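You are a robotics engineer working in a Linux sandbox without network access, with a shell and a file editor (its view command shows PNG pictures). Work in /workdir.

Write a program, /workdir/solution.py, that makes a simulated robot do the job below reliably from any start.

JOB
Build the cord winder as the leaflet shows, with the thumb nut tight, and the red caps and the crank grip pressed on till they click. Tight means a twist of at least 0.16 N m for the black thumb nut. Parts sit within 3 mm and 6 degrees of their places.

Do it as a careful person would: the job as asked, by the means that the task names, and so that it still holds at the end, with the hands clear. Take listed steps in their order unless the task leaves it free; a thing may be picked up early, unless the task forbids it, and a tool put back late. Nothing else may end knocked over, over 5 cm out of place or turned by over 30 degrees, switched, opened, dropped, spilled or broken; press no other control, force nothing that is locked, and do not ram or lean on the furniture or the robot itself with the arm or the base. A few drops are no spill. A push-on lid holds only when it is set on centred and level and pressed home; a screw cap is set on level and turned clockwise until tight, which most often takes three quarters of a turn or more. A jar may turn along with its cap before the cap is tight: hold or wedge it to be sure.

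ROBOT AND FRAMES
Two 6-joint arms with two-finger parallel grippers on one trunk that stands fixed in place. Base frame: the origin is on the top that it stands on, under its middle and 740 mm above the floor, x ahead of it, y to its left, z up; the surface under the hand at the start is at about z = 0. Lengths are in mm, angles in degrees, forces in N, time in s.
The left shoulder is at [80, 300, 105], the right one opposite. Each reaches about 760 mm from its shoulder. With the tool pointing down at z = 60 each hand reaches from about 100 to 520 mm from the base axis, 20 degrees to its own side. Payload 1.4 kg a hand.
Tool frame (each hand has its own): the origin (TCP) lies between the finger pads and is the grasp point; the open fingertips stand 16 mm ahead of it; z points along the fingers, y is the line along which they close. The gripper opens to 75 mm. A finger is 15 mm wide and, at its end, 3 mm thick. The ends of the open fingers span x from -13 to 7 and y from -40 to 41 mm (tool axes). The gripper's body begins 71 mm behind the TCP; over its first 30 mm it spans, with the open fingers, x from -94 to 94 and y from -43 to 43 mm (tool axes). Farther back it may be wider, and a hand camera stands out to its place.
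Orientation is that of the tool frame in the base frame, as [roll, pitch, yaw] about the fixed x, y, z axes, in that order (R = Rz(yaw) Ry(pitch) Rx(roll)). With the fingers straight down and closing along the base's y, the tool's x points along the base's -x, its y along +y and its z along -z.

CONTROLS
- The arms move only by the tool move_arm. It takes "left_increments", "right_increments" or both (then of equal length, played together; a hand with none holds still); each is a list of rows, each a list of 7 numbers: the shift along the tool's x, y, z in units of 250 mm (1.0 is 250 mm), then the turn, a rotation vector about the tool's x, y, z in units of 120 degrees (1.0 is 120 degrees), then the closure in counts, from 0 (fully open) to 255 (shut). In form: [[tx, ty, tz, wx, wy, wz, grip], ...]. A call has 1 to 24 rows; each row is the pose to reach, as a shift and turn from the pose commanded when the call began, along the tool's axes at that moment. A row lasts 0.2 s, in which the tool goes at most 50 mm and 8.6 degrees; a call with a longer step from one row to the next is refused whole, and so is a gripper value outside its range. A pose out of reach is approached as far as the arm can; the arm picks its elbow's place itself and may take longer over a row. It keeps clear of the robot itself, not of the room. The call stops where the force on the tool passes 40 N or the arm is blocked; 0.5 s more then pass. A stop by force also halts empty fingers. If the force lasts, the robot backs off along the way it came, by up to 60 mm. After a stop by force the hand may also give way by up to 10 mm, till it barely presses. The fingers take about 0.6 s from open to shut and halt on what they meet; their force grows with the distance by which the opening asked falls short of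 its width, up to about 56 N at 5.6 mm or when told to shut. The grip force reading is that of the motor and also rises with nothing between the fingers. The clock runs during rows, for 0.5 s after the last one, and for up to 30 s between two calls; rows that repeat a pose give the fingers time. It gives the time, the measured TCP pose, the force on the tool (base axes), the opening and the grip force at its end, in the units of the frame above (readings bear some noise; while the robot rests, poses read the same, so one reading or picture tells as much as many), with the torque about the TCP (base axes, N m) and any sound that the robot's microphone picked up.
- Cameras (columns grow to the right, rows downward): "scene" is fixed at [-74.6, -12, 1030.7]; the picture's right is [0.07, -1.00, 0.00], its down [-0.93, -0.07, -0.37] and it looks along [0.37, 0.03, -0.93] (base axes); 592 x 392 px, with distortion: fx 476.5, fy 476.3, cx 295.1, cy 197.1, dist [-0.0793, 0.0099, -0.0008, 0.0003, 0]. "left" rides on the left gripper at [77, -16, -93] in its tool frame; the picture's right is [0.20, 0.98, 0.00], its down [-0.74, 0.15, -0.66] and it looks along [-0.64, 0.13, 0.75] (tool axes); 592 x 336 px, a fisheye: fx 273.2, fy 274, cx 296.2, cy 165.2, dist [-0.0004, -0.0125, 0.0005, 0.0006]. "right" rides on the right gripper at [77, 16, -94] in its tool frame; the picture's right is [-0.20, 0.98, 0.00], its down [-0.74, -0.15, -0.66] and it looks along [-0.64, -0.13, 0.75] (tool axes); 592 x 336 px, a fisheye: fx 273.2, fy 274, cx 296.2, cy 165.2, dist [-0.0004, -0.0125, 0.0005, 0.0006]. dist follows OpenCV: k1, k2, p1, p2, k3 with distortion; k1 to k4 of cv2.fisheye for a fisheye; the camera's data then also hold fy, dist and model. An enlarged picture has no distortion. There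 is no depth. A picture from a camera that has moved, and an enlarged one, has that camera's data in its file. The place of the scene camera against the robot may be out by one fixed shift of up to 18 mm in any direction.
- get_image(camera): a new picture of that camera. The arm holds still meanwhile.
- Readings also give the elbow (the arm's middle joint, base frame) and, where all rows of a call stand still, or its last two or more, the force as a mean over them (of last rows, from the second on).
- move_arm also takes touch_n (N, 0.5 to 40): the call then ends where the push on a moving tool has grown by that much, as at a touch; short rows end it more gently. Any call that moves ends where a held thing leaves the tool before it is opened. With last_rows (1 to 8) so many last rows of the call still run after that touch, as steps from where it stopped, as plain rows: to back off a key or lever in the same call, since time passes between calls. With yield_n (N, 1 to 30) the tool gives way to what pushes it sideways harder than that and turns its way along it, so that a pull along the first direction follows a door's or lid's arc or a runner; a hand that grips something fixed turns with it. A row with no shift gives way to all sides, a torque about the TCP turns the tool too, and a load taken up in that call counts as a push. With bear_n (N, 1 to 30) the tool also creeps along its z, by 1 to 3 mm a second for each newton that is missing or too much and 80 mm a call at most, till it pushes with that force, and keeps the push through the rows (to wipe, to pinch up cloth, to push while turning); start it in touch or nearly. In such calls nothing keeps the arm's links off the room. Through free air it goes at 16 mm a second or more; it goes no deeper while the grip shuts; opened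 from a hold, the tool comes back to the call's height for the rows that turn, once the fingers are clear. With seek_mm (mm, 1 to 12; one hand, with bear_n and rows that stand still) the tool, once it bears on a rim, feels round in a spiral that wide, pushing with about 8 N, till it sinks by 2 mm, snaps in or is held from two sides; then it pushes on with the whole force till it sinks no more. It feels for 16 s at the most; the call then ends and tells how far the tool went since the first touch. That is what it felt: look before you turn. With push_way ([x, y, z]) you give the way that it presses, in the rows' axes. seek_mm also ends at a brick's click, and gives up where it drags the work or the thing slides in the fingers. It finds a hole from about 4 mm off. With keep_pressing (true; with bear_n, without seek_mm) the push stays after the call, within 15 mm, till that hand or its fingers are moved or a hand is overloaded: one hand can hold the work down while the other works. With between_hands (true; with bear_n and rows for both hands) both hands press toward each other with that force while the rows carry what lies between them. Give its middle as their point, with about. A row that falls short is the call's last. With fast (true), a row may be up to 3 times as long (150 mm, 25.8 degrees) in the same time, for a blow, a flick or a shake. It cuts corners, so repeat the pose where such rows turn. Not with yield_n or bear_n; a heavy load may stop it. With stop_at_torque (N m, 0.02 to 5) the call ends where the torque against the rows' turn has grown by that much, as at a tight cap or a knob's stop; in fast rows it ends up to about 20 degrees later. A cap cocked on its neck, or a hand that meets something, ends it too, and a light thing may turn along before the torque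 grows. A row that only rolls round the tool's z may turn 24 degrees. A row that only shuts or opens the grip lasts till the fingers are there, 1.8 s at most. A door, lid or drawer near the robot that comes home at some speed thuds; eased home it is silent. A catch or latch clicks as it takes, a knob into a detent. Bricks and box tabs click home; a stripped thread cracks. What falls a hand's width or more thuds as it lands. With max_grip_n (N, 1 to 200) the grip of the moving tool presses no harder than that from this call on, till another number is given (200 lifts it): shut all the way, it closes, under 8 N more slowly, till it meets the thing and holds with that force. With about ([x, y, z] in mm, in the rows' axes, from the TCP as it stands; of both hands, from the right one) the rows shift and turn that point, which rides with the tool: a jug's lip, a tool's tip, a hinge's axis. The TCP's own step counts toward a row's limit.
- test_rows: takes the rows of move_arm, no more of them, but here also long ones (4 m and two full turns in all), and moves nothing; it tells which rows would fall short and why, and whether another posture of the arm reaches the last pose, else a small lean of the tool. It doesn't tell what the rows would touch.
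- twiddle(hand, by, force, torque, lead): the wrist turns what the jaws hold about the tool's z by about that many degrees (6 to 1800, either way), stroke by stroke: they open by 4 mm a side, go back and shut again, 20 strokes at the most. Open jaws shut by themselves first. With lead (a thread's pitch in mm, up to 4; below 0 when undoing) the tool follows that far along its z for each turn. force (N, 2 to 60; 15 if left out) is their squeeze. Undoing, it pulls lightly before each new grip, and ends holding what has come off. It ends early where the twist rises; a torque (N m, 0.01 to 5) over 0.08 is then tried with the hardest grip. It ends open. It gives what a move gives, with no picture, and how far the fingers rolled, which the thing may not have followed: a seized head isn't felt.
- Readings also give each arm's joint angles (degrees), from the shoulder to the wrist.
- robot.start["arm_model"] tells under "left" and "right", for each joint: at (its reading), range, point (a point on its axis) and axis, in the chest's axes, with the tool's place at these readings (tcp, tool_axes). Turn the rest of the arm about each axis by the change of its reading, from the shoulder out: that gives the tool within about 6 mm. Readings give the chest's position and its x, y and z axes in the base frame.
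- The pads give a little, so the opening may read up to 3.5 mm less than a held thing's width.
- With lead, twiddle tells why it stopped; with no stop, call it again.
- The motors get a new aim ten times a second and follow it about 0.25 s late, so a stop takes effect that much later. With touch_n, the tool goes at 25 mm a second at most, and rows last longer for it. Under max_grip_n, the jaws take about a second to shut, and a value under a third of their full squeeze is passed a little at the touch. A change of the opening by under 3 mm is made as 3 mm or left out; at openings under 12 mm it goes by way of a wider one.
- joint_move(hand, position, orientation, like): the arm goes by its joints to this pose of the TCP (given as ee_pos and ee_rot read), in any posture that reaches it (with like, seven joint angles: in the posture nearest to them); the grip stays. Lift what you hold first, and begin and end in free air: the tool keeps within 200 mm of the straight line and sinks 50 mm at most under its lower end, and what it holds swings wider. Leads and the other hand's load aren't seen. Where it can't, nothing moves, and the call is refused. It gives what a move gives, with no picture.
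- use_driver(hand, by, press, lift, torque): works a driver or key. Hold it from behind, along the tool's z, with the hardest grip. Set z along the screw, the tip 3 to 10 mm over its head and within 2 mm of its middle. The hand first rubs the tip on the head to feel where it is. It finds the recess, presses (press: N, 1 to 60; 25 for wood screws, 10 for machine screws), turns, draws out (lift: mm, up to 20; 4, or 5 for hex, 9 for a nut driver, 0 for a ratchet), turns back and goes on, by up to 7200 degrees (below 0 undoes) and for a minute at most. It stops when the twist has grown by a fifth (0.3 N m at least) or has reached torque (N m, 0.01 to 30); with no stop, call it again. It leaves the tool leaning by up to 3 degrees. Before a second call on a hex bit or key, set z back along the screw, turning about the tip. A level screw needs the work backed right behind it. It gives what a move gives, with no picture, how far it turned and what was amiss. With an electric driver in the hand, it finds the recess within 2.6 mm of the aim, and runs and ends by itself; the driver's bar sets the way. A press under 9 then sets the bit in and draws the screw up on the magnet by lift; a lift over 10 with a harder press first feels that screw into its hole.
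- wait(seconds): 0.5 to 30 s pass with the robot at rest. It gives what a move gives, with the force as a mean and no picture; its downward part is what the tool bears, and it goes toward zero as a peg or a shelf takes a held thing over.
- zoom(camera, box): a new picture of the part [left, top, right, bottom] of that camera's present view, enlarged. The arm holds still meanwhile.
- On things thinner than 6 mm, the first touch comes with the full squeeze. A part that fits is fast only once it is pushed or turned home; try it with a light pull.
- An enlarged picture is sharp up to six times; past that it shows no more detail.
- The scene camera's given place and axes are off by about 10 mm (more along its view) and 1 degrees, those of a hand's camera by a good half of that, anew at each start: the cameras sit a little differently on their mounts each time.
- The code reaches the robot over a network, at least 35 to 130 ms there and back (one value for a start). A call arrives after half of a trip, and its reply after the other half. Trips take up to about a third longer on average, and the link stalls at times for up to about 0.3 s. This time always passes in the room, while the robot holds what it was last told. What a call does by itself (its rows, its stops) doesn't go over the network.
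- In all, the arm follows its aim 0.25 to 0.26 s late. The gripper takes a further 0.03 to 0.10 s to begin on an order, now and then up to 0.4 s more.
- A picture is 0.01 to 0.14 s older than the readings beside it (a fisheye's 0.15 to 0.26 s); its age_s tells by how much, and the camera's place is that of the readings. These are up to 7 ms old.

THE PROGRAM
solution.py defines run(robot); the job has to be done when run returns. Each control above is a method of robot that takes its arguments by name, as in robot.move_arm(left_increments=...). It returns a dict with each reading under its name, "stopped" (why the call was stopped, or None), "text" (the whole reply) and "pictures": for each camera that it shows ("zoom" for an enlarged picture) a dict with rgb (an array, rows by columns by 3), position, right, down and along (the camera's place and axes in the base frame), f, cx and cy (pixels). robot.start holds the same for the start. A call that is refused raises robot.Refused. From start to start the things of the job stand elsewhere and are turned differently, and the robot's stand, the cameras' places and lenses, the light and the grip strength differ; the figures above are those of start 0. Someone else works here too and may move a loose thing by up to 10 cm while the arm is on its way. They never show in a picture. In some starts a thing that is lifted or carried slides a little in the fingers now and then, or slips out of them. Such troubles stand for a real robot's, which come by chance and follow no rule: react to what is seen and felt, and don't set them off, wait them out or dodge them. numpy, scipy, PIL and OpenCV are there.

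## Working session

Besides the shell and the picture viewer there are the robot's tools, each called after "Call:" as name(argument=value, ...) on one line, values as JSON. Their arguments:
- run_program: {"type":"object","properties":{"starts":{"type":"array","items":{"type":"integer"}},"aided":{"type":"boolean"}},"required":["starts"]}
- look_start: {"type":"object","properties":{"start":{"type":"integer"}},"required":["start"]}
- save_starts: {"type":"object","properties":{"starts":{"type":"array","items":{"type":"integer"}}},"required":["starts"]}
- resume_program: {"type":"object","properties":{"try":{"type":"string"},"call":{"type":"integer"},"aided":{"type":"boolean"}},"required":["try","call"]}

Start 0 reads:
t: 0.0
left_ee_pos: [398.2, 295.6, 113.9]
left_ee_rot: [-179.6, -0.7, 180.0]
left_force: [-0.6, -1.2, -0.3]
left_torque: [-0.05, -0.04, 0.05]
left_width: 75.0
left_grip_force: 0.0
left_joint angles: [0.5, 25.4, 0.0, 76.1, 79.2, 89.6, 0.5]
left_elbow: [192.9, 298.8, 344.0]
right_ee_pos: [396.6, -295.9, 120.2]
right_ee_rot: [179.6, -1.8, 179.9]
right_force: [0.4, 0.7, -0.1]
right_torque: [-0.03, 0.02, 0.01]
right_width: 75.0
right_grip_force: 0.1
right_joint angles: [0.4, 26.3, 0.0, 73.6, 82.0, 89.6, 0.5]
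right_elbow: [197.0, -299.0, 342.0]
chest position: [-0.1, 0.1, 105.0]
chest axes: [[1.0, 0.0, 0.0], [0.0, 1.0, 0.0], [0.0, 0.0, 1.0]]
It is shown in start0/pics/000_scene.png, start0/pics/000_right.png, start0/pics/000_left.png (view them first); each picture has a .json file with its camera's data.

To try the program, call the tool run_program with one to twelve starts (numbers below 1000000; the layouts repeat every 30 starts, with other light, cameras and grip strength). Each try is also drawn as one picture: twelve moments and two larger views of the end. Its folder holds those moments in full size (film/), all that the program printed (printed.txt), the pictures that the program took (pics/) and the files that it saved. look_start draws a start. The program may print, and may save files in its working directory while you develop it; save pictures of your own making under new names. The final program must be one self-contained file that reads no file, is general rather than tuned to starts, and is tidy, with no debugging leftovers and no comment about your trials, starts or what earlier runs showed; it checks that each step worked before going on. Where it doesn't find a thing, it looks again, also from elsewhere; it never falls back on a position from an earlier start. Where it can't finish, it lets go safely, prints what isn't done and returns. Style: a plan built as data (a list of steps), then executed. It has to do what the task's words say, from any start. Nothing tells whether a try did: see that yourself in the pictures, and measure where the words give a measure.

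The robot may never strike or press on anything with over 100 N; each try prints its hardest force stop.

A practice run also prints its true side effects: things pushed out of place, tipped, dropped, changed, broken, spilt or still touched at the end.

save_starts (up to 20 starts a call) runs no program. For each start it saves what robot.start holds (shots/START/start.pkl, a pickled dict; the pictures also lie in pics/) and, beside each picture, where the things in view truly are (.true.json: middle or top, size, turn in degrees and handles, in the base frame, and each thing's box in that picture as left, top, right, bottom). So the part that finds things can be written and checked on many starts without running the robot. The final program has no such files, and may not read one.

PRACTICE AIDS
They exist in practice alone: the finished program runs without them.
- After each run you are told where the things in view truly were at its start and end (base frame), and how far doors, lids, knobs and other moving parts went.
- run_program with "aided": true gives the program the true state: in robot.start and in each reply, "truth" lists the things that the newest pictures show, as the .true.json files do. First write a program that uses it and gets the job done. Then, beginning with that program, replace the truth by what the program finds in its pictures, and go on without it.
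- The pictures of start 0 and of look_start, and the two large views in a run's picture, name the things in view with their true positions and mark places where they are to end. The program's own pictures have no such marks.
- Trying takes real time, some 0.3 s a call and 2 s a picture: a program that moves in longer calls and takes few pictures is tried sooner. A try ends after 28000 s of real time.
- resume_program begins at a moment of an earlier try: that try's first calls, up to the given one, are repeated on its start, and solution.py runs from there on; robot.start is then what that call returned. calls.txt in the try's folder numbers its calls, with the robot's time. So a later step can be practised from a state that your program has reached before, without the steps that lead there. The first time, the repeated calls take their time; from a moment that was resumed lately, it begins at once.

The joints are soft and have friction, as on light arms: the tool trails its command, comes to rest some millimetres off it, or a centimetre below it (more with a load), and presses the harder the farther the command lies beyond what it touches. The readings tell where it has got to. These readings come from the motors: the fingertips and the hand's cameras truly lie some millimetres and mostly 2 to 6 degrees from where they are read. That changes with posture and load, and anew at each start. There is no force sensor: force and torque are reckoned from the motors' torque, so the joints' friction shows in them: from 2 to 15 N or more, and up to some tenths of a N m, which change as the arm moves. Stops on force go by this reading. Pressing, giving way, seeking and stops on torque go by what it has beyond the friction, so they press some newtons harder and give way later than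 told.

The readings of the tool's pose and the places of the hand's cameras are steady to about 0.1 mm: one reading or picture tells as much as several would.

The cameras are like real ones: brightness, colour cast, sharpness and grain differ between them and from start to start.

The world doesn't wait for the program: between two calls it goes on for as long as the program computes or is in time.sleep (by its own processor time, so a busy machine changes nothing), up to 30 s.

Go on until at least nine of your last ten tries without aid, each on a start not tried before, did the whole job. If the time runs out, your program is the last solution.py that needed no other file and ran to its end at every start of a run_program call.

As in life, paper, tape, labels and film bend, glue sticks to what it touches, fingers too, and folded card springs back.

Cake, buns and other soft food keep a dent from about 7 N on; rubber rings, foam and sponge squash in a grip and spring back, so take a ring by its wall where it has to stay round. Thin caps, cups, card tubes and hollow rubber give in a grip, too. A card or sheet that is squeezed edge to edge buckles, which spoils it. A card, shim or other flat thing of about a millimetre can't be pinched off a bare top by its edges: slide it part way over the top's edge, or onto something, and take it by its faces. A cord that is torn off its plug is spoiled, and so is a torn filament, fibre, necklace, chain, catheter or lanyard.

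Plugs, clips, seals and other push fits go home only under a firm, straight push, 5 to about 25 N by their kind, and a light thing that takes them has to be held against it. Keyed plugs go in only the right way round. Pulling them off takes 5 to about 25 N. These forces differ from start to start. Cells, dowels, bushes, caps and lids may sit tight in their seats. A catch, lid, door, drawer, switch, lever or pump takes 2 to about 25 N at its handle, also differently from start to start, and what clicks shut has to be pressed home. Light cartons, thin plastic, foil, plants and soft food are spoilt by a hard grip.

```bash
cd /workdir; ls -laR . | head -50; cat start0/pics/*.json; nproc; free -g; python3 -V; pip list 2>/dev/null
```

```text
.:
total 16
drwxr-xr-x  4 agent agent 4096 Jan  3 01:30 .
drwxr-xr-x 22 root  root  4096 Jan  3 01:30 ..
drwxr-xr-x  2 agent agent 4096 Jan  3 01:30 pics
drwxr-xr-x  3 agent agent 4096 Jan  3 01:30 start0

./pics:
total 8
drwxr-xr-x 2 agent agent 4096 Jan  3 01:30 .
drwxr-xr-x 4 agent agent 4096 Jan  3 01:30 ..

./start0:
total 12
drwxr-xr-x 3 agent agent 4096 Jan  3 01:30 .
drwxr-xr-x 4 agent agent 4096 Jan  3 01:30 ..
drwxr-xr-x 2 agent agent 4096 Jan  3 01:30 pics

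./start0/pics:
total 908
drwxr-xr-x 2 agent agent   4096 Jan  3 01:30 .
drwxr-xr-x 3 agent agent   4096 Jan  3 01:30 ..
-rw-r--r-- 1 agent agent    272 Jan  1  1970 000_left.json
-rw-r--r-- 1 agent agent 306076 Jan  1  1970 000_left.png
-rw-r--r-- 1 agent agent    273 Jan  1  1970 000_right.json
-rw-r--r-- 1 agent agent 224128 Jan  1  1970 000_right.png
-rw-r--r-- 1 agent agent    274 Jan  1  1970 000_scene.json
-rw-r--r-- 1 agent agent 375985 Jan  1  1970 000_scene.png
{"position": [321.0, 279.6, 208.1], "right": [-0.2035, 0.9791, -0.003], "down": [0.7466, 0.1571, 0.6465], "along": [0.6334, 0.1293, -0.7629], "f": 273.2, "cx": 296.2, "cy": 165.2, "fy": 274.0, "dist": [-0.0004, -0.0125, 0.0005, 0.0006], "model": "fisheye", "age_s": 0.177}{"position": [323.3, -280.7, 215.5], "right": [0.2046, 0.9789, 0.0009], "down": [0.7589, -0.1591, 0.6316], "along": [0.6184, -0.1285, -0.7754], "f": 273.2, "cx": 296.2, "cy": 165.2, "fy": 274.0, "dist": [-0.0004, -0.0125, 0.0005, 0.0006], "model": "fisheye", "age_s": 0.19}{"position": [-74.6, -12.0, 1030.7], "right": [0.0702, -0.9975, 0.0], "down": [-0.9265, -0.0652, -0.3707], "along": [0.3698, 0.026, -0.9287], "f": 476.5, "cx": 295.1, "cy": 197.1, "fy": 476.3, "dist": [-0.0793, 0.0099, -0.0008, 0.0003, 0], "model": "radial", "age_s": 0.119}2
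               total        used        free      shared  buff/cache   available
Mem:               3           0           3           0           0           3
Swap:              0           0           0
Python 3.13.15
```

View /workdir/start0/pics/000_scene.png

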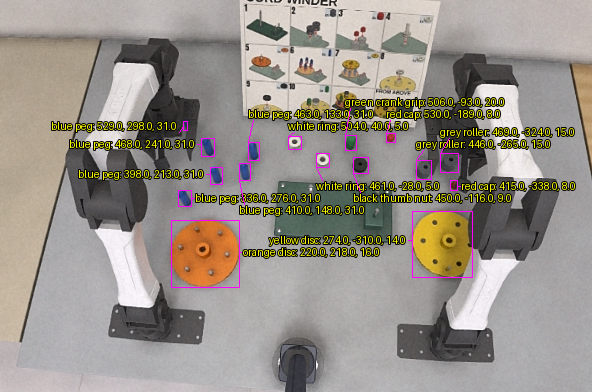

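View /workdir/start0/pics/000_right.png

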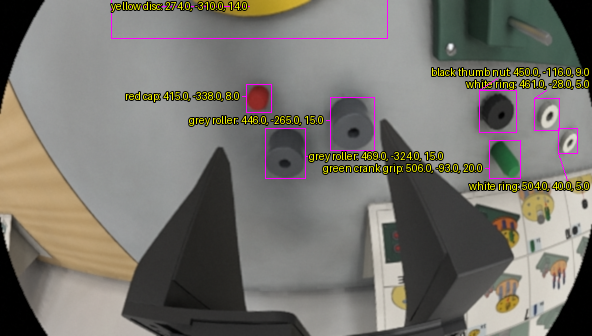

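View /workdir/start0/pics/000_left.png

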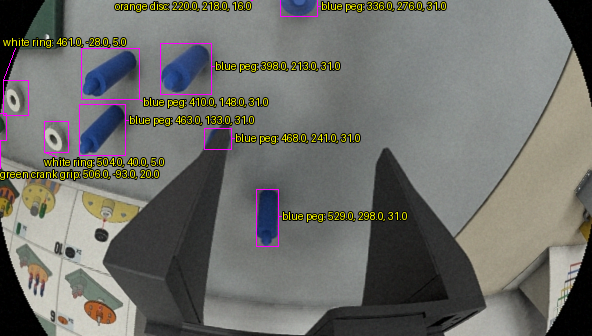

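```bash
cd /workdir; cat > solution.py <<'EOF'
import pickle, numpy as np
from PIL import Image
def run(robot):
    s = robot.start
    print({k:(v if k!='pictures' else list(v)) for k,v in s.items()})
    print([m for m in dir(robot) if not m.startswith('__')])
    for box in ([230,0,440,130],[240,0,340,66],[330,0,430,66],[240,55,340,121],[330,55,430,121],[270,160,400,246],[160,205,260,295],[400,200,500,290],[170,130,270,215],[280,120,400,190],[400,140,480,200]):
        r = robot.zoom(camera='scene', box=box)
        p = r['pictures']['zoom']
        print(box, {k:(v if k!='rgb' else v.shape) for k,v in p.items()})
    print(r['text'])
EOF
python3 -c "import cv2, scipy, numpy, PIL; print(cv2.__version__, scipy.__version__, numpy.__version__, PIL.__version__)"
```

```text
4.12.0 1.16.1 2.3.5 12.3.0
```

Call:
run_program(starts=[0], aided=true)

```text
start 0: the program ran to its end; ended at 1 s after 11 calls; force stops 0; side effects: none; picture: runs/001_start0/film.png
truly, at the start (base frame, mm): orange disc middle [220.0, 218.0, 16.0], turned -95.0 degrees; yellow disc middle [274.0, -310.0, 14.0], turned -92.0 degrees; white ring middle [504.0, 40.0, 5.0], turned -77.0 degrees; white ring middle [461.0, -28.0, 5.0], turned -55.0 degrees; blue peg middle [336.0, 276.0, 31.0], turned -78.0 degrees; blue peg middle [398.0, 213.0, 31.0], turned -121.0 degrees; blue peg middle [463.0, 133.0, 31.0], turned -80.0 degrees; blue peg middle [529.0, 298.0, 31.0], turned -121.0 degrees; blue peg middle [468.0, 241.0, 31.0], turned -53.0 degrees; blue peg middle [410.0, 148.0, 31.0], turned -58.0 degrees; grey roller middle [446.0, -265.0, 15.0], turned -83.0 degrees; grey roller middle [469.0, -324.0, 15.0], turned -93.0 degrees; black thumb nut middle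 [450.0, -116.0, 9.0], turned -111.0 degrees; green crank grip middle [506.0, -93.0, 20.0], turned -108.0 degrees; red cap middle [415.0, -338.0, 8.0], turned -60.0 degrees; red cap middle [530.0, -189.0, 8.0], turned -108.0 degrees
truly, at the end (base frame, mm): orange disc middle [220.0, 218.0, 16.0], turned -95.0 degrees; yellow disc middle [274.0, -310.0, 14.0], turned -92.0 degrees; white ring middle [504.0, 40.0, 5.0], turned -77.0 degrees; white ring middle [461.0, -28.0, 5.0], turned -55.0 degrees; blue peg middle [336.0, 276.0, 31.0], turned -78.0 degrees; blue peg middle [398.0, 213.0, 31.0], turned -121.0 degrees; blue peg middle [463.0, 133.0, 31.0], turned -80.0 degrees; blue peg middle [529.0, 298.0, 31.0], turned -121.0 degrees; blue peg middle [468.0, 241.0, 31.0], turned -53.0 degrees; blue peg middle [410.0, 148.0, 31.0], turned -58.0 degrees; grey roller middle [446.0, -265.0, 15.0], turned -83.0 degrees; grey roller middle [469.0, -324.0, 15.0], turned -93.0 degrees; black thumb nut middle [450.0, -116.0, 9.0], turned -111.0 degrees; green crank grip middle [506.0, -93.0, 20.0], turned -108.0 degrees; red cap middle [415.0, -338.0, 8.0], turned -60.0 degrees; red cap middle [530.0, -189.0, 8.0], turned -108.0 degrees
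-12. , 1030.7]), 'right': array([ 0.0702, -0.9975,  0.    ]), 'down': array([-0.9265, -0.0652, -0.3707]), 'along': array([ 0.3698,  0.026 , -0.9287]), 'f': 2710.7, 'cx': -195.1, 'cy': 1142.8, 'age_s': 0.102, 'rgb': (393, 592, 3)}
[240, 55, 340, 121] {'position': array([ -74.6,  -12. , 1030.7]), 'right': array([ 0.0702, -0.9975,  0.    ]), 'down': array([-0.9265, -0.0652, -0.3707]), 'along': array([ 0.3698,  0.026 , -0.9287]), 'f': 2792.9, 'cx': 326.1, 'cy': 839.6, 'age_s': 0.108, 'rgb': (393, 592, 3)}
[330, 55, 430, 121] {'position': array([ -74.6,  -12. , 1030.7]), 'right': array([ 0.0702, -0.9975,  0.    ]), 'down': array([-0.9265, -0.0652, -0.3707]), 'along': array([ 0.3698,  0.026 , -0.9287]), 'f': 2765.0, 'cx': -202.0, 'cy': 835.1, 'age_s': 0.125, 'rgb': (393, 592, 3)}
[270, 160, 400, 246] {'position': array([ -74.6,  -12. , 1030.7]), 'right': array([ 0.0702, -0.9975,  0.    ]), 'down': array([-0.9265, -0.0652, -0.3707]), 'along': array([ 0.3698,  0.026 , -0.9287]), 'f': 2160.8, 'cx': 114.0, 'cy': 169.1, 'age_s': 0.108, 'rgb': (393, 592, 3)}
[160, 205, 260, 295] {'position': array([ -74.6,  -12. , 1030.7]), 'right': array([ 0.0702, -0.9975,  0.    ]), 'down': array([-0.9265, -0.0652, -0.3707]), 'along': array([ 0.3698,  0.026 , -0.9287]), 'f': 2053.2, 'cx': 665.7, 'cy': -34.0, 'age_s': 0.125, 'rgb': (393, 592, 3)}
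[400, 200, 500, 290] {'position': array([ -74.6,  -12. , 1030.7]), 'right': array([ 0.0702, -0.9975,  0.    ]), 'down': array([-0.9265, -0.0652, -0.3707]), 'along': array([ 0.3698,  0.026 , -0.9287]), 'f': 2038.1, 'cx': -375.4, 'cy': -12.8, 'age_s': 0.108, 'rgb': (393, 592, 3)}
[170, 130, 270, 215] {'position': array([ -74.6,  -12. , 1030.7]), 'right': array([ 0.0702, -0.9975,  0.    ]), 'down': array([-0.9265, -0.0652, -0.3707]), 'along': array([ 0.3698,  0.026 , -0.9287]), 'f': 2185.2, 'cx': 642.4, 'cy': 309.7, 'age_s': 0.124, 'rgb': (393, 592, 3)}
[280, 120, 400, 190] {'position': array([ -74.6,  -12. , 1030.7]), 'right': array([ 0.0702, -0.9975,  0.    ]), 'down': array([-0.9265, -0.0652, -0.3707]), 'along': array([ 0.3698,  0.026 , -0.9287]), 'f': 2338.2, 'cx': 74.3, 'cy': 403.8, 'age_s': 0.108, 'rgb': (393, 592, 3)}
[400, 140, 480, 200] {'position': array([ -74.6,  -12. , 1030.7]), 'right': array([ 0.0702, -0.9975,  0.    ]), 'down': array([-0.9265, -0.0652, -0.3707]), 'along': array([ 0.3698,  0.026 , -0.9287]), 'f': 3077.0, 'cx': -648.8, 'cy': 373.3, 'age_s': 0.124, 'rgb': (393, 592, 3)}
6.46 times; it has an f, cx and cy of its own
```

```bash
cd /workdir; ls -R runs/001_start0; head -c 9000 runs/001_start0/printed.txt; cat runs/001_start0/calls.txt
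```

```text
runs/001_start0:
calls.txt
film
film.png
pics
printed.txt
solution.py

runs/001_start0/film:
00_0s.png
01_0s.png
02_0s.png
03_0s.png
04_0s.png
05_0s.png
06_1s.png
07_1s.png
08_1s.png
09_1s.png
10_1s.png
11_1s.png

runs/001_start0/pics:
000_left.json
000_left.png
000_right.json
000_right.png
000_scene.json
000_scene.png
001_zoom.json
001_zoom.png
002_zoom.json
002_zoom.png
003_zoom.json
003_zoom.png
004_zoom.json
004_zoom.png
005_zoom.json
005_zoom.png
006_zoom.json
006_zoom.png
007_zoom.json
007_zoom.png
008_zoom.json
008_zoom.png
009_zoom.json
009_zoom.png
010_zoom.json
010_zoom.png
011_zoom.json
011_zoom.png
{'stopped': None, 'text': 't: 0.0\nleft_ee_pos: [398.2, 295.6, 113.9]\nleft_ee_rot: [-179.6, -0.7, 180.0]\nleft_force: [-0.6, -1.2, -0.3]\nleft_torque: [-0.05, -0.04, 0.05]\nleft_width: 75.0\nleft_grip_force: 0.0\nleft_joint angles: [0.5, 25.4, 0.0, 76.1, 79.2, 89.6, 0.5]\nleft_elbow: [192.9, 298.8, 344.0]\nright_ee_pos: [396.6, -295.9, 120.2]\nright_ee_rot: [179.6, -1.8, 179.9]\nright_force: [0.4, 0.7, -0.1]\nright_torque: [-0.03, 0.02, 0.01]\nright_width: 75.0\nright_grip_force: 0.1\nright_joint angles: [0.4, 26.3, 0.0, 73.6, 82.0, 89.6, 0.5]\nright_elbow: [197.0, -299.0, 342.0]\nchest position: [-0.1, 0.1, 105.0]\nchest axes: [[1.0, 0.0, 0.0], [0.0, 1.0, 0.0], [0.0, 0.0, 1.0]]', 't': 0.0, 'left_ee_pos': [398.2, 295.6, 113.9], 'left_ee_rot': [-179.6, -0.7, 180.0], 'left_force': [-0.6, -1.2, -0.3], 'left_torque': [-0.05, -0.04, 0.05], 'left_width': 75.0, 'left_grip_force': 0.0, 'left_joint angles': [0.5, 25.4, 0.0, 76.1, 79.2, 89.6, 0.5], 'left_elbow': [192.9, 298.8, 344.0], 'right_ee_pos': [396.6, -295.9, 120.2], 'right_ee_rot': [179.6, -1.8, 179.9], 'right_force': [0.4, 0.7, -0.1], 'right_torque': [-0.03, 0.02, 0.01], 'right_width': 75.0, 'right_grip_force':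 0.1, 'right_joint angles': [0.4, 26.3, 0.0, 73.6, 82.0, 89.6, 0.5], 'right_elbow': [197.0, -299.0, 342.0], 'chest position': [-0.1, 0.1, 105.0], 'chest axes': [[1.0, 0.0, 0.0], [0.0, 1.0, 0.0], [0.0, 0.0, 1.0]], 'truth': [{'name': 'orange disc', 'centre': [220.0, 218.0, 16.0], 'size': [150.0, 150.0, 32.0], 'yaw': -95.0, 'tilt': 0, 'foot_top_z': [0.0, 32.0]}, {'name': 'yellow disc', 'centre': [274.0, -310.0, 14.0], 'size': [150.0, 150.0, 28.0], 'yaw': -92.0, 'tilt': 0, 'foot_top_z': [0.0, 28.0]}, {'name': 'white ring', 'centre': [504.0, 40.0, 5.0], 'size': [30.0, 30.0, 10.0], 'yaw': -77.0, 'tilt': 0, 'foot_top_z': [0.0, 10.0]}, {'name': 'white ring', 'centre': [461.0, -28.0, 5.0], 'size': [30.0, 30.0, 10.0], 'yaw': -55.0, 'tilt': 0, 'foot_top_z': [0.0, 10.0]}, {'name': 'blue peg', 'centre': [336.0, 276.0, 31.0], 'size': [20.0, 20.0, 62.0], 'yaw': -78.0, 'tilt': 0, 'foot_top_z': [0.0, 62.0]}, {'name': 'blue peg', 'centre': [398.0, 213.0, 31.0], 'size': [20.0, 20.0, 62.0], 'yaw': -121.0, 'tilt': 0, 'foot_top_z': [0.0, 62.0]}, {'name': 'blue peg', 'centre': [463.0, 133.0, 31.0], 'size': [20.0, 20.0, 62.0], 'yaw': -80.0, 'tilt': 0, 'foot_top_z': [0.0, 62.0]}, {'name': 'blue peg', 'centre': [529.0, 298.0, 31.0], 'size': [20.0, 20.0, 62.0], 'yaw': -121.0, 'tilt': 0, 'foot_top_z': [0.0, 62.0]}, {'name': 'blue peg', 'centre': [468.0, 241.0, 31.0], 'size': [20.0, 20.0, 62.0], 'yaw': -53.0, 'tilt': 0, 'foot_top_z': [0.0, 62.0]}, {'name': 'blue peg', 'centre': [410.0, 148.0, 31.0], 'size': [20.0, 20.0, 62.0], 'yaw': -58.0, 'tilt': 0, 'foot_top_z': [0.0, 62.0]}, {'name': 'grey roller', 'centre': [446.0, -265.0, 15.0], 'size': [34.0, 34.0, 30.0], 'yaw': -83.0, 'tilt': 0, 'foot_top_z': [0.0, 30.0]}, {'name': 'grey roller', 'centre': [469.0, -324.0, 15.0], 'size': [34.0, 34.0, 30.0], 'yaw':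 -93.0, 'tilt': 0, 'foot_top_z': [0.0, 30.0]}, {'name': 'black thumb nut', 'centre': [450.0, -116.0, 9.0], 'size': [35.0, 35.0, 18.0], 'yaw': -111.0, 'tilt': 0, 'foot_top_z': [0.0, 18.0]}, {'name': 'green crank grip', 'centre': [506.0, -93.0, 20.0], 'size': [22.0, 22.0, 40.0], 'yaw': -108.0, 'tilt': 0, 'foot_top_z': [0.0, 40.0]}, {'name': 'red cap', 'centre': [415.0, -338.0, 8.0], 'size': [18.0, 18.0, 16.0], 'yaw': -60.0, 'tilt': 0, 'foot_top_z': [0.0, 16.0]}, {'name': 'red cap', 'centre': [530.0, -189.0, 8.0], 'size': [18.0, 18.0, 16.0], 'yaw': -108.0, 'tilt': 0, 'foot_top_z': [0.0, 16.0]}], 'pictures': ['scene', 'right', 'left'], 'arm_model': {'left': {'at': [0.5, 25.37, 0.0, 76.11, 79.22, 89.63, 0.53], 'range': [[-148.0, 173.0], [-88.0, 118.0], [0.0, 0.0], [2.0, 175.0], [-88.0, 88.0], [2.0, 178.0], [-118.0, 118.0]], 'point': [[60.0, 300.0, -40.9], [80.0, 299.8, 0.0], [80.0, 299.8, 0.0], [193.1, 298.8, 238.6], [445.1, 296.6, 248.6], [483.7, 296.3, 174.1], [443.8, 296.5, 139.3]], 'axis': [[0.0, 0.0, -1.0], [0.0086, 1.0, 0.0], [0.0, 0.0, 0.0], [0.0086, 1.0, 0.0], [0.0086, 1.0, 0.0], [0.9999, -0.0086, -0.0123], [0.0124, 0.0063, 0.9999]], 'slides': [False, False, False, False, False, False, False], 'tcp': [398.2, 295.6, 8.9], 'tool_axes': [[-0.9999, -0.0005, 0.0124], [-0.0006, 1.0, -0.0063], [-0.0124, -0.0063, -0.9999]]}, 'right': {'at': [0.43, 26.28, 0.0, 73.59, 81.97, 89.6, 0.52], 'range': [[-148.0, 173.0], [-88.0, 118.0], [0.0, 0.0], [2.0, 175.0], [-88.0, 88.0], [2.0, 178.0], [-118.0, 118.0]], 'point': [[60.0, -300.0, -40.9], [80.0, -299.8, 0.0], [80.0, -299.8, 0.0], [196.9, -298.9, 236.8], [448.5, -297.0, 253.9], [485.6, -296.8, 178.6], [445.0, -296.8, 144.6]], 'axis': [[0.0, 0.0, 1.0], [-0.0075, 1.0, 0.0], [0.0, 0.0, 0.0], [-0.0075, 1.0, 0.0], [-0.0075, 1.0, 0.0], [-0.9995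, -0.0075, 0.0321], [-0.0321, 0.0068, -0.9995]], 'slides': [False, False, False, False, False, False, False], 'tcp': [396.8, -295.9, 15.1], 'tool_axes': [[-0.9995, 0.0016, 0.0321], [0.0018, 1.0, 0.0067], [-0.0321, 0.0068, -0.9995]]}}}
['Refused', '_answer', '_n', 'start']
[230, 0, 440, 130] {'position': array([ -74.6,  -12. , 1030.7]), 'right': array([ 0.0702, -0.9975,  0.    ]), 'down': array([-0.9265, -0.0652, -0.3707]), 'along': array([ 0.3698,  0.026 , -0.9287]), 'f': 1318.6, 'cx': 182.9, 'cy': 567.5, 'age_s': 0.126, 'rgb': (393, 592, 3)}
[240, 0, 340, 66] {'position': array([ -74.6,  -12. , 1030.7]), 'right': array([ 0.0702, -0.9975,  0.    ]), 'down': array([-0.9265, -0.0652, -0.3707]), 'along': array([ 0.3698,  0.026 , -0.9287]), 'f': 2747.8, 'cx': 325.9, 'cy': 1152.5, 'age_s': 0.119, 'rgb': (393, 592, 3)}
[330, 0, 430, 66] {'position': array([ -74.6,  -12. , 1030.7]), 'right': array([ 0.0702, -0.9975,  0.    ]), 'down': array([-0.9265, -0.0652, -0.3707]), 'along': array([ 0.3698,  0.026 , -0.9287]), 'f': 2710.7, 'cx': -195.1, 'cy': 1142.8, 'age_s': 0.102, 'rgb': (393, 592, 3)}
[240, 55, 340, 121] {'position': array([ -74.6,  -12. , 1030.7]), 'right': array([ 0.0702, -0.9975,  0.    ]), 'down': array([-0.9265, -0.0652, -0.3707]), 'along': array([ 0.3698,  0.026 , -0.9287]), 'f': 2792.9, 'cx': 326.1, 'cy': 839.6, 'age_s': 0.108, 'rgb': (393, 592, 3)}
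[330, 55, 430, 121] {'position': array([ -74.6,  -12. , 1030.7]), 'right': array([ 0.0702, -0.9975,  0.    ]), 'down': array([-0.9265, -0.0652, -0.3707]), 'along': array([ 0.3698,  0.026 , -0.9287]), 'f': 2765.0, 'cx': -202.0, 'cy': 835.1, 'age_s': 0.125, 'rgb': (393, 592, 3)}
[270, 160, 400, 246] {'position': array([ -74.6,  -12. , 1030.7]), 'right': array([ 0.0702, -0.9975,  0.    ]), 'down': array([-0.9265, -0.0652, -0.3707]), 'along': array([ 0.3698,  0.026 , -0.9287]), 'f': 2160.8, 'cx': 114.0, 'cy': 169.1, 'age_s': 0.108, 'rgb': (393, 592, 3)}
[160, 205, 260, 295] {'position': array([ -74.6,  -12. , 1030.7]), 'right': array([ 0.0702, -0.9975,  0.    ]), 'down': array([-0.9265, -0.0652, -0.3707]), 'along': array([ 0.3698,  0.026 , -0.9287]), 'f': 2053.2, 'cx': 665.7, 'cy': -34.0, 'age_s': 0.125, 'rgb': (393, 592, 3)}
[400, 200, 500, 290] {'position': array([ -74.6,  -12. , 1030.7]), 'right': array([ 0.0702, -0.9975,  0.    ]), 'down': array([-0.9265, -0.0652, -0.3707]), 'along': array([ 0.3698,  0.026 , -0.9287]), 'f': 2038.1, 'cx': -375.4, 'cy': -12.8, 'age_s': 0.108, 'rgb': (393, 592, 3)}
[170, 130, 270, 215] {'position': array([ -74.6,  -12. , 1030.7]), 'right': array([ 0.0702, -0.9975,  0.    ]), 'down': array([-0.9265, -0.0652, -0.3707]), 'along': array([ 0.3698,  0.026 , -0.9287]), 'f': 2185.2, 'cx': 642.4, 'cy': 309.7, 'age_s': 0.124, 'rgb': (393, 592, 3)}
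[280, 120, 400, 190] {'position': array([ -74.6,  -12. , 1030.7]), 'right': array([ 0.0702, -0.9975,  0.    ]), 'down': array([-0.9265, -0.0652, -0.3707]), 'along': array([ 0.3698,  0.026 , -0.9287]), 'f': 2338.2, 'cx': 74.3, 'cy': 403.8, 'age_s': 0.108, 'rgb': (393, 592, 3)}
[400, 140, 480, 200] {'position': array([ -74.6,  -12. , 1030.7]), 'right': array([ 0.0702, -0.9975,  0.    ]), 'down': array([-0.9265, -0.0652, -0.3707]), 'along': array([ 0.3698,  0.026 , -0.9287]), 'f': 3077.0, 'cx': -648.8, 'cy': 373.3, 'age_s': 0.124, 'rgb': (393, 592, 3)}
6.46 times; it has an f, cx and cy of its own
1 0.0 s zoom
2 0.1 s zoom
3 0.1 s zoom
4 0.2 s zoom
5 0.2 s zoom
6 0.3 s zoom
7 0.3 s zoom
8 0.4 s zoom
9 0.4 s zoom
10 0.5 s zoom
11 0.5 s zoom
```

View /workdir/runs/001_start0/film.png

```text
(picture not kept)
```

```bash
cd /workdir; mkdir -p tmp; cat > mont.py <<'EOF'
import sys
from PIL import Image
def mont(files, out, cols=2, scale=1.0):
    ims=[Image.open(f).convert('RGB') for f in files]
    ims=[i.resize((int(i.width*scale),int(i.height*scale)),Image.LANCZOS) for i in ims]
    w=max(i.width for i in ims); h=max(i.height for i in ims)
    rows=(len(ims)+cols-1)//cols
    M=Image.new('RGB',(w*cols,h*rows))
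    for k,i in enumerate(ims): M.paste(i,((k%cols)*w,(k//cols)*h))
    M.save(out)
if __name__=='__main__':
    mont(sys.argv[4:], sys.argv[1], int(sys.argv[2]), float(sys.argv[3]))
EOF
P=runs/001_start0/pics; python3 mont.py tmp/a.png 2 1.4 $P/002_zoom.png $P/003_zoom.png $P/004_zoom.png $P/005_zoom.png; python3 mont.py tmp/b.png 2 1.2 $P/006_zoom.png $P/007_zoom.png $P/008_zoom.png $P/009_zoom.png $P/010_zoom.png $P/011_zoom.png
```

```text
(no output)
```

View /workdir/tmp/a.png

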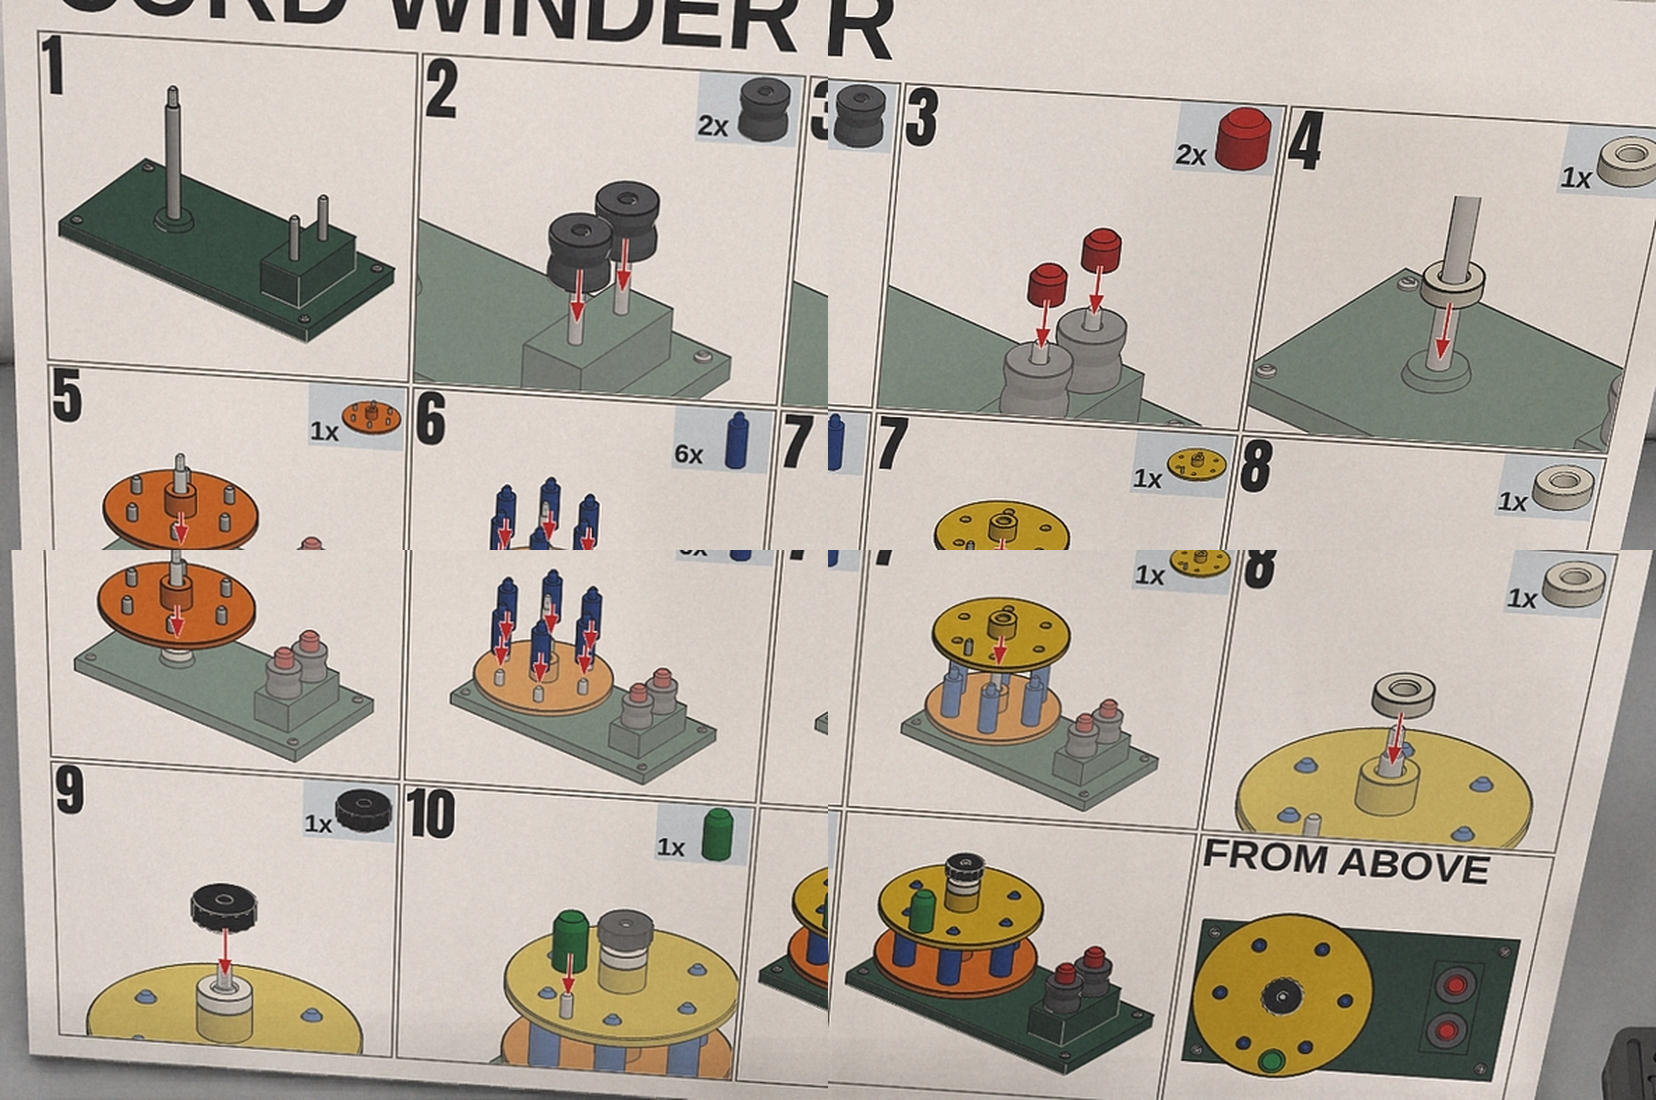

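View /workdir/tmp/b.png

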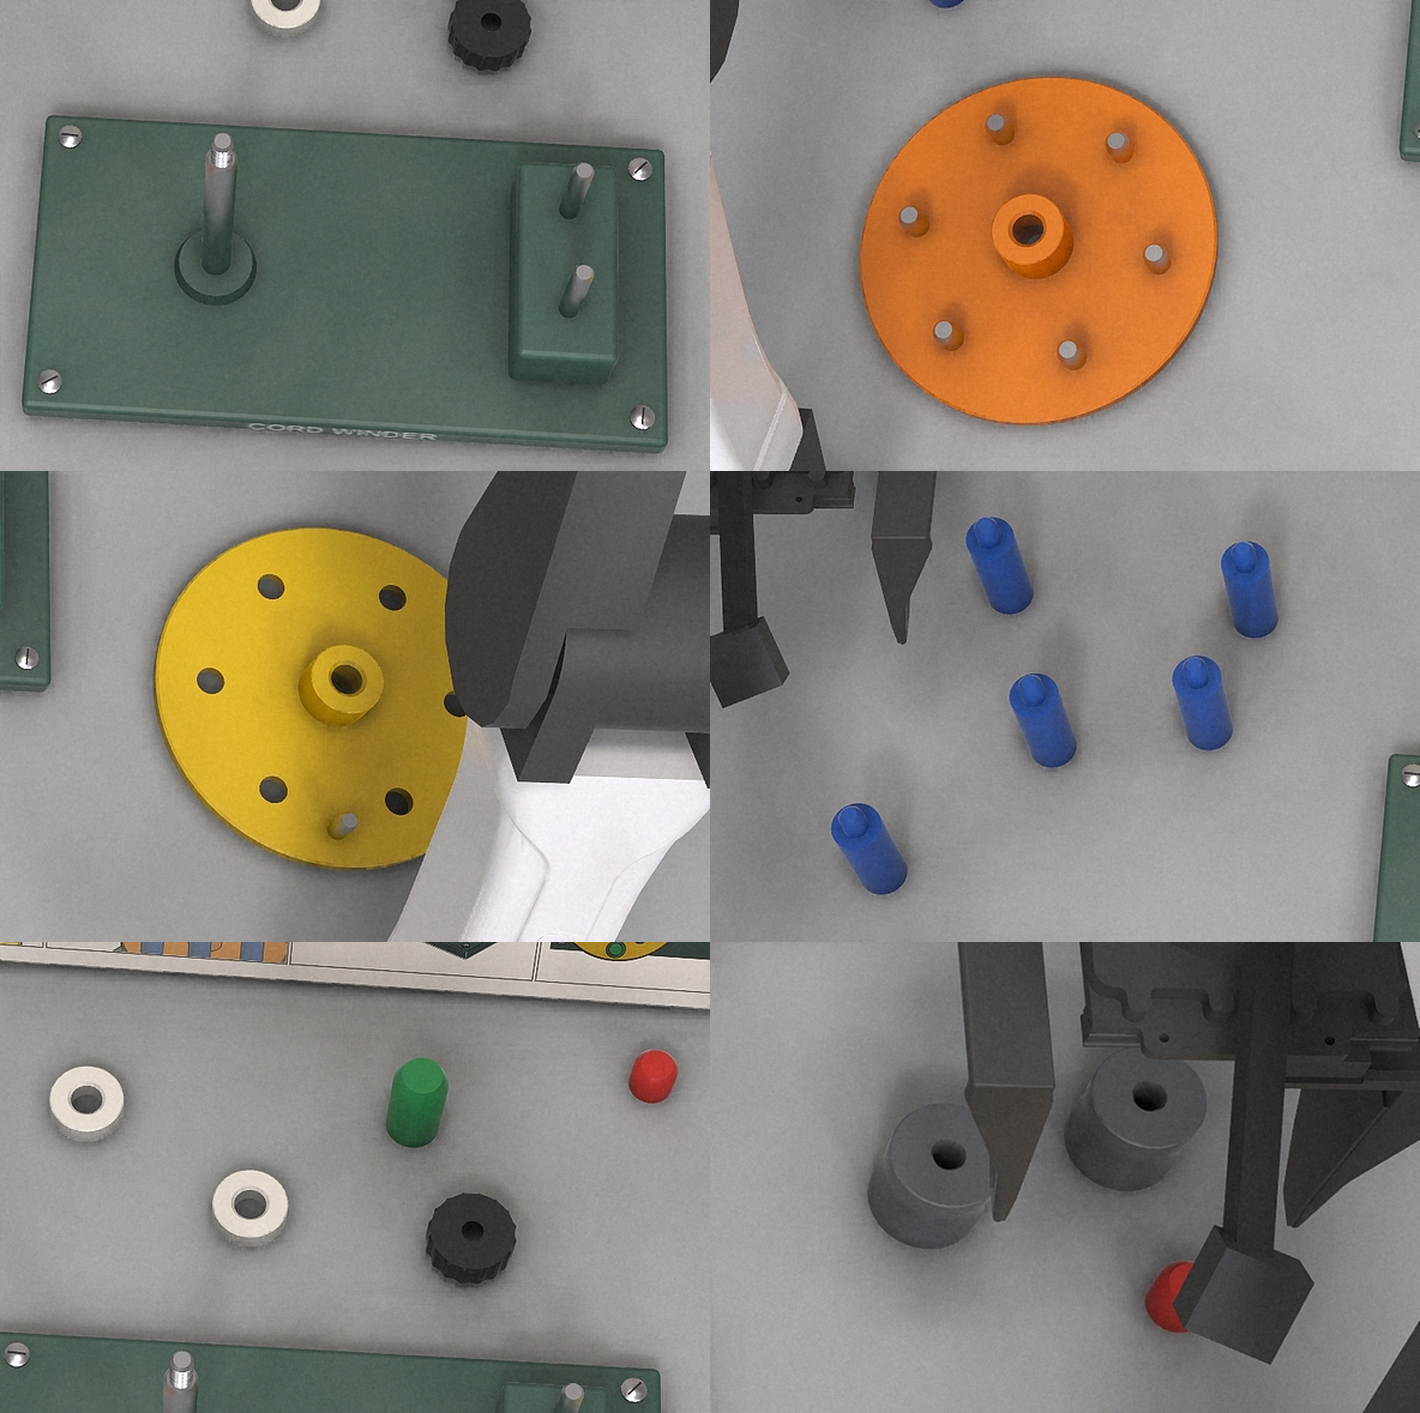

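Call:
save_starts(starts=[0,1,2,3,4,5,6,7,8,9])

```text
shots/0: start.pkl, pics/000_scene.true.json, pics/000_right.true.json, pics/000_left.true.json
shots/1: start.pkl, pics/000_scene.true.json, pics/000_right.true.json, pics/000_left.true.json
shots/2: start.pkl, pics/000_scene.true.json, pics/000_right.true.json, pics/000_left.true.json
shots/3: start.pkl, pics/000_scene.true.json, pics/000_right.true.json, pics/000_left.true.json
shots/4: start.pkl, pics/000_scene.true.json, pics/000_right.true.json, pics/000_left.true.json
shots/5: start.pkl, pics/000_scene.true.json, pics/000_right.true.json, pics/000_left.true.json
shots/6: start.pkl, pics/000_scene.true.json, pics/000_right.true.json, pics/000_left.true.json
shots/7: start.pkl, pics/000_scene.true.json, pics/000_right.true.json, pics/000_left.true.json
shots/8: start.pkl, pics/000_scene.true.json, pics/000_right.true.json, pics/000_left.true.json
shots/9: start.pkl, pics/000_scene.true.json, pics/000_right.true.json, pics/000_left.true.json
```

```bash
cd /workdir; python3 mont.py tmp/a.png 3 1.0 shots/{1,2,3,4,5,6,7,8,9}/pics/000_scene.png; cat shots/1/pics/000_scene.true.json | head -c 1500; for i in 0 1 2 3 4 5 6 7 8 9; do cat shots/$i/pics/000_scene.json; echo; done; python3 - <<'EOF'
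import json
for i in range(10):
    t=json.load(open(f'shots/{i}/pics/000_scene.true.json'))
    t=t if isinstance(t,list) else t.get('things',t)
    print(i, '; '.join(f"{x['name'].split()[-1]} {x['centre'][0]:.0f},{x['centre'][1]:.0f}" + (f" y{x['yaw']:.0f}" if 'disc' in x['name'] else '') for x in t))
    print('   ', {x['name']:x['size'] for x in t}) if i<3 else None
EOF
```

```text
{"time_s": 0.0, "things": [{"name": "orange disc", "centre": [265.0, 194.0, 16.0], "size": [150.0, 150.0, 32.0], "yaw": -121.0, "tilt": 0, "foot_top_z": [0.0, 32.0], "box": [221, 198, 238, 216]}, {"name": "yellow disc", "centre": [295.0, -356.0, 14.0], "size": [150.0, 150.0, 28.0], "yaw": -118.0, "tilt": 0, "foot_top_z": [0.0, 28.0], "box": [310, 265, 381, 302]}, {"name": "white ring", "centre": [453.0, 38.0, 5.0], "size": [30.0, 30.0, 10.0], "yaw": -93.0, "tilt": 0, "foot_top_z": [0.0, 10.0], "box": [319, 211, 329, 217]}, {"name": "white ring", "centre": [487.0, -32.0, 5.0], "size": [30.0, 30.0, 10.0], "yaw": -94.0, "tilt": 0, "foot_top_z": [0.0, 10.0], "box": [340, 217, 351, 222]}, {"name": "blue peg", "centre": [434.0, 299.0, 31.0], "size": [20.0, 20.0, 62.0], "yaw": -120.0, "tilt": 0, "foot_top_z": [0.0, 62.0], "box": [280, 175, 286, 194]}, {"name": "blue peg", "centre": [445.0, 181.0, 31.0], "size": [20.0, 20.0, 62.0], "yaw": -87.0, "tilt": 0, "foot_top_z": [0.0, 62.0], "box": [298, 184, 304, 203]}, {"name": "blue peg", "centre": [451.0, 97.0, 31.0], "size": [20.0, 20.0, 62.0], "yaw": -126.0, "tilt": 0, "foot_top_z": [0.0, 62.0], "box": [311, 190, 318, 211]}, {"name": "blue peg", "centre": [408.0, 223.0, 31.0], "size": [20.0, 20.0, 62.0], "yaw": -111.0, "tilt": 0, "foot_top_z": [0.0, 62.0], "box": [282, 182, 287, 201]}, {"name": "blue peg", "centre": [402.0, 137.0, 31.0], "size": [20.0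, 20.0, 62.0], "yaw": -61.0, "tilt": 0, "foot_top_z": [0.0, 62.0], "box": [295, 189, 29{"position": [-74.6, -12.0, 1030.7], "right": [0.0702, -0.9975, 0.0], "down": [-0.9265, -0.0652, -0.3707], "along": [0.3698, 0.026, -0.9287], "f": 476.5, "cx": 295.1, "cy": 197.1, "fy": 476.3, "dist": [-0.0793, 0.0099, -0.0008, 0.0003, 0], "model": "radial", "age_s": 0.119}
{"position": [-195.9, -1156.1, 495.9], "right": [0.9115, -0.4113, 0.0], "down": [-0.1295, -0.2869, -0.9492], "along": [0.3904, 0.8652, -0.3148], "f": 485.1, "cx": 295.1, "cy": 197.1, "fy": 484.9, "dist": [-0.0793, 0.0099, -0.0008, 0.0003, 0], "model": "radial", "age_s": 0.111}
{"position": [80.2, 5.0, 1031.4], "right": [-0.0717, -0.9974, 0.0], "down": [-0.9771, 0.0702, -0.2008], "along": [0.2003, -0.0144, -0.9796], "f": 423.4, "cx": 295.1, "cy": 197.1, "fy": 423.2, "dist": [-0.0793, 0.0099, -0.0008, 0.0003, 0], "model": "radial", "age_s": 0.093}
{"position": [-290.7, -1055.9, 399.8], "right": [0.8541, -0.5202, 0.0], "down": [-0.1191, -0.1956, -0.9734], "along": [0.5064, 0.8314, -0.229], "f": 485.1, "cx": 295.1, "cy": 197.1, "fy": 484.9, "dist": [-0.0793, 0.0099, -0.0008, 0.0003, 0], "model": "radial", "age_s": 0.021}
{"position": [-138.0, -130.1, 1358.2], "right": [0.2597, -0.9657, 0.0], "down": [-0.8982, -0.2415, -0.3673], "along": [0.3547, 0.0954, -0.9301], "f": 485.1, "cx": 295.1, "cy": 197.1, "fy": 484.9, "dist": [-0.0793, 0.0099, -0.0008, 0.0003, 0], "model": "radial", "age_s": 0.072}
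{"position": [-216.4, -1140.0, 510.1], "right": [0.8909, -0.4542, 0.0], "down": [-0.1509, -0.296, -0.9432], "along": [0.4284, 0.8403, -0.3322], "f": 485.1, "cx": 295.1, "cy": 197.1, "fy": 484.9, "dist": [-0.0793, 0.0099, -0.0008, 0.0003, 0], "model": "radial", "age_s": 0.036}
{"position": [-58.7, -18.0, 621.9], "right": [-0.1745, -0.9847, 0.0], "down": [-0.7145, 0.1266, -0.6881], "along": [0.6776, -0.1201, -0.7256], "f": 267.0, "cx": 295.1, "cy": 197.1, "fy": 266.9, "dist": [-0.0793, 0.0099, -0.0008, 0.0003, 0], "model": "radial", "age_s": 0.019}
{"position": [-41.2, 721.2, 396.4], "right": [-0.8906, -0.4548, 0.0], "down": [-0.1285, 0.2516, -0.9593], "along": [0.4363, -0.8543, -0.2825], "f": 454.7, "cx": 295.1, "cy": 197.1, "fy": 454.5, "dist": [-0.0793, 0.0099, -0.0008, 0.0003, 0], "model": "radial", "age_s": 0.052}
{"position": [-674.9, 1111.3, 740.3], "right": [-0.7377, -0.6752, 0.0], "down": [-0.2356, 0.2574, -0.9371], "along": [0.6327, -0.6913, -0.3489], "f": 485.1, "cx": 295.1, "cy": 197.1, "fy": 484.9, "dist": [-0.0793, 0.0099, -0.0008, 0.0003, 0], "model": "radial", "age_s": 0.103}
{"position": [-351.5, -1026.5, 400.4], "right": [0.8387, -0.5446, 0.0], "down": [-0.121, -0.1863, -0.975], "along": [0.531, 0.8178, -0.2222], "f": 485.1, "cx": 295.1, "cy": 197.1, "fy": 484.9, "dist": [-0.0793, 0.0099, -0.0008, 0.0003, 0], "model": "radial", "age_s": 0.032}
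0 disc 220,218 y-95; disc 274,-310 y-92; ring 504,40; ring 461,-28; peg 336,276; peg 398,213; peg 463,133; peg 529,298; peg 468,241; peg 410,148; roller 446,-265; roller 469,-324; nut 450,-116; grip 506,-93; cap 415,-338; cap 530,-189
    {'orange disc': [150.0, 150.0, 32.0], 'yellow disc': [150.0, 150.0, 28.0], 'white ring': [30.0, 30.0, 10.0], 'blue peg': [20.0, 20.0, 62.0], 'grey roller': [34.0, 34.0, 30.0], 'black thumb nut': [35.0, 35.0, 18.0], 'green crank grip': [22.0, 22.0, 40.0], 'red cap': [18.0, 18.0, 16.0]}
1 disc 265,194 y-121; disc 295,-356 y-118; ring 453,38; ring 487,-32; peg 434,299; peg 445,181; peg 451,97; peg 408,223; peg 402,137; peg 498,124; roller 466,-229; roller 466,-291; nut 452,-87; grip 426,-172; cap 466,-176; cap 525,-324
    {'orange disc': [150.0, 150.0, 32.0], 'yellow disc': [150.0, 150.0, 28.0], 'white ring': [30.0, 30.0, 10.0], 'blue peg': [20.0, 20.0, 62.0], 'grey roller': [34.0, 34.0, 30.0], 'black thumb nut': [35.0, 35.0, 18.0], 'green crank grip': [22.0, 22.0, 40.0], 'red cap': [18.0, 18.0, 16.0]}
2 disc 251,225 y-124; disc 229,-284 y-117; ring 498,31; ring 443,12; peg 388,246; peg 402,109; peg 518,84; peg 455,307; peg 466,238; peg 404,160; roller 382,-270; roller 400,-378; nut 438,-112; grip 522,-39; cap 579,-236; cap 457,-293
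    {'orange disc': [150.0, 150.0, 32.0], 'yellow disc': [150.0, 150.0, 28.0], 'white ring': [30.0, 30.0, 10.0], 'blue peg': [20.0, 20.0, 62.0], 'grey roller': [34.0, 34.0, 30.0], 'black thumb nut': [35.0, 35.0, 18.0], 'green crank grip': [22.0, 22.0, 40.0], 'red cap': [18.0, 18.0, 16.0]}
3 disc 305,232 y-71; disc 264,-313 y-104; ring 505,41; ring 459,-36; peg 445,257; peg 464,182; peg 353,108; peg 435,315; peg 449,140; peg 490,143; roller 404,-234; roller 574,-259; nut 489,-100; grip 506,-31; cap 451,-171; cap 519,-336
4 disc 197,175 y-97; disc 294,-293 y-108; ring 449,38; ring 488,-32; peg 365,146; peg 418,227; peg 404,117; peg 520,272; peg 511,232; peg 473,156; roller 523,-128; roller 464,-265; nut 461,-102; grip 466,-184; cap 550,-269; cap 555,-231
5 disc 197,149 y-118; disc 225,-338 y-115; ring 441,75; ring 461,21; peg 548,200; peg 398,163; peg 514,26; peg 432,270; peg 461,163; peg 400,212; roller 461,-226; roller 375,-350; nut 474,-84; grip 395,-260; cap 540,-247; cap 425,-392
6 disc 276,236 y-72; disc 312,-354 y-82; ring 475,44; ring 492,-15; peg 436,245; peg 412,202; peg 374,106; peg 402,330; peg 469,127; peg 514,92; roller 443,-234; roller 573,-203; nut 466,-84; grip 454,-176; cap 443,-325; cap 511,-226
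7 disc 230,218 y-119; disc 254,-323 y-57; ring 463,82; ring 438,28; peg 382,240; peg 377,185; peg 366,125; peg 550,237; peg 508,226; peg 450,133; roller 406,-243; roller 438,-314; nut 480,-76; grip 464,-126; cap 480,-244; cap 385,-305
8 disc 223,208 y-108; disc 239,-339 y-114; ring 487,38; ring 432,6; peg 362,251; peg 431,195; peg 450,97; peg 434,154; peg 490,206; peg 517,85; roller 464,-233; roller 388,-335; nut 459,-85; grip 496,-177; cap 471,-305; cap 520,-324
9 disc 261,163 y-83; disc 237,-284 y-96; ring 462,89; ring 480,-39; peg 379,230; peg 515,86; peg 416,147; peg 516,297; peg 434,229; peg 532,149; roller 441,-237; roller 382,-246; nut 466,-96; grip 530,-68; cap 391,-320; cap 509,-301
```

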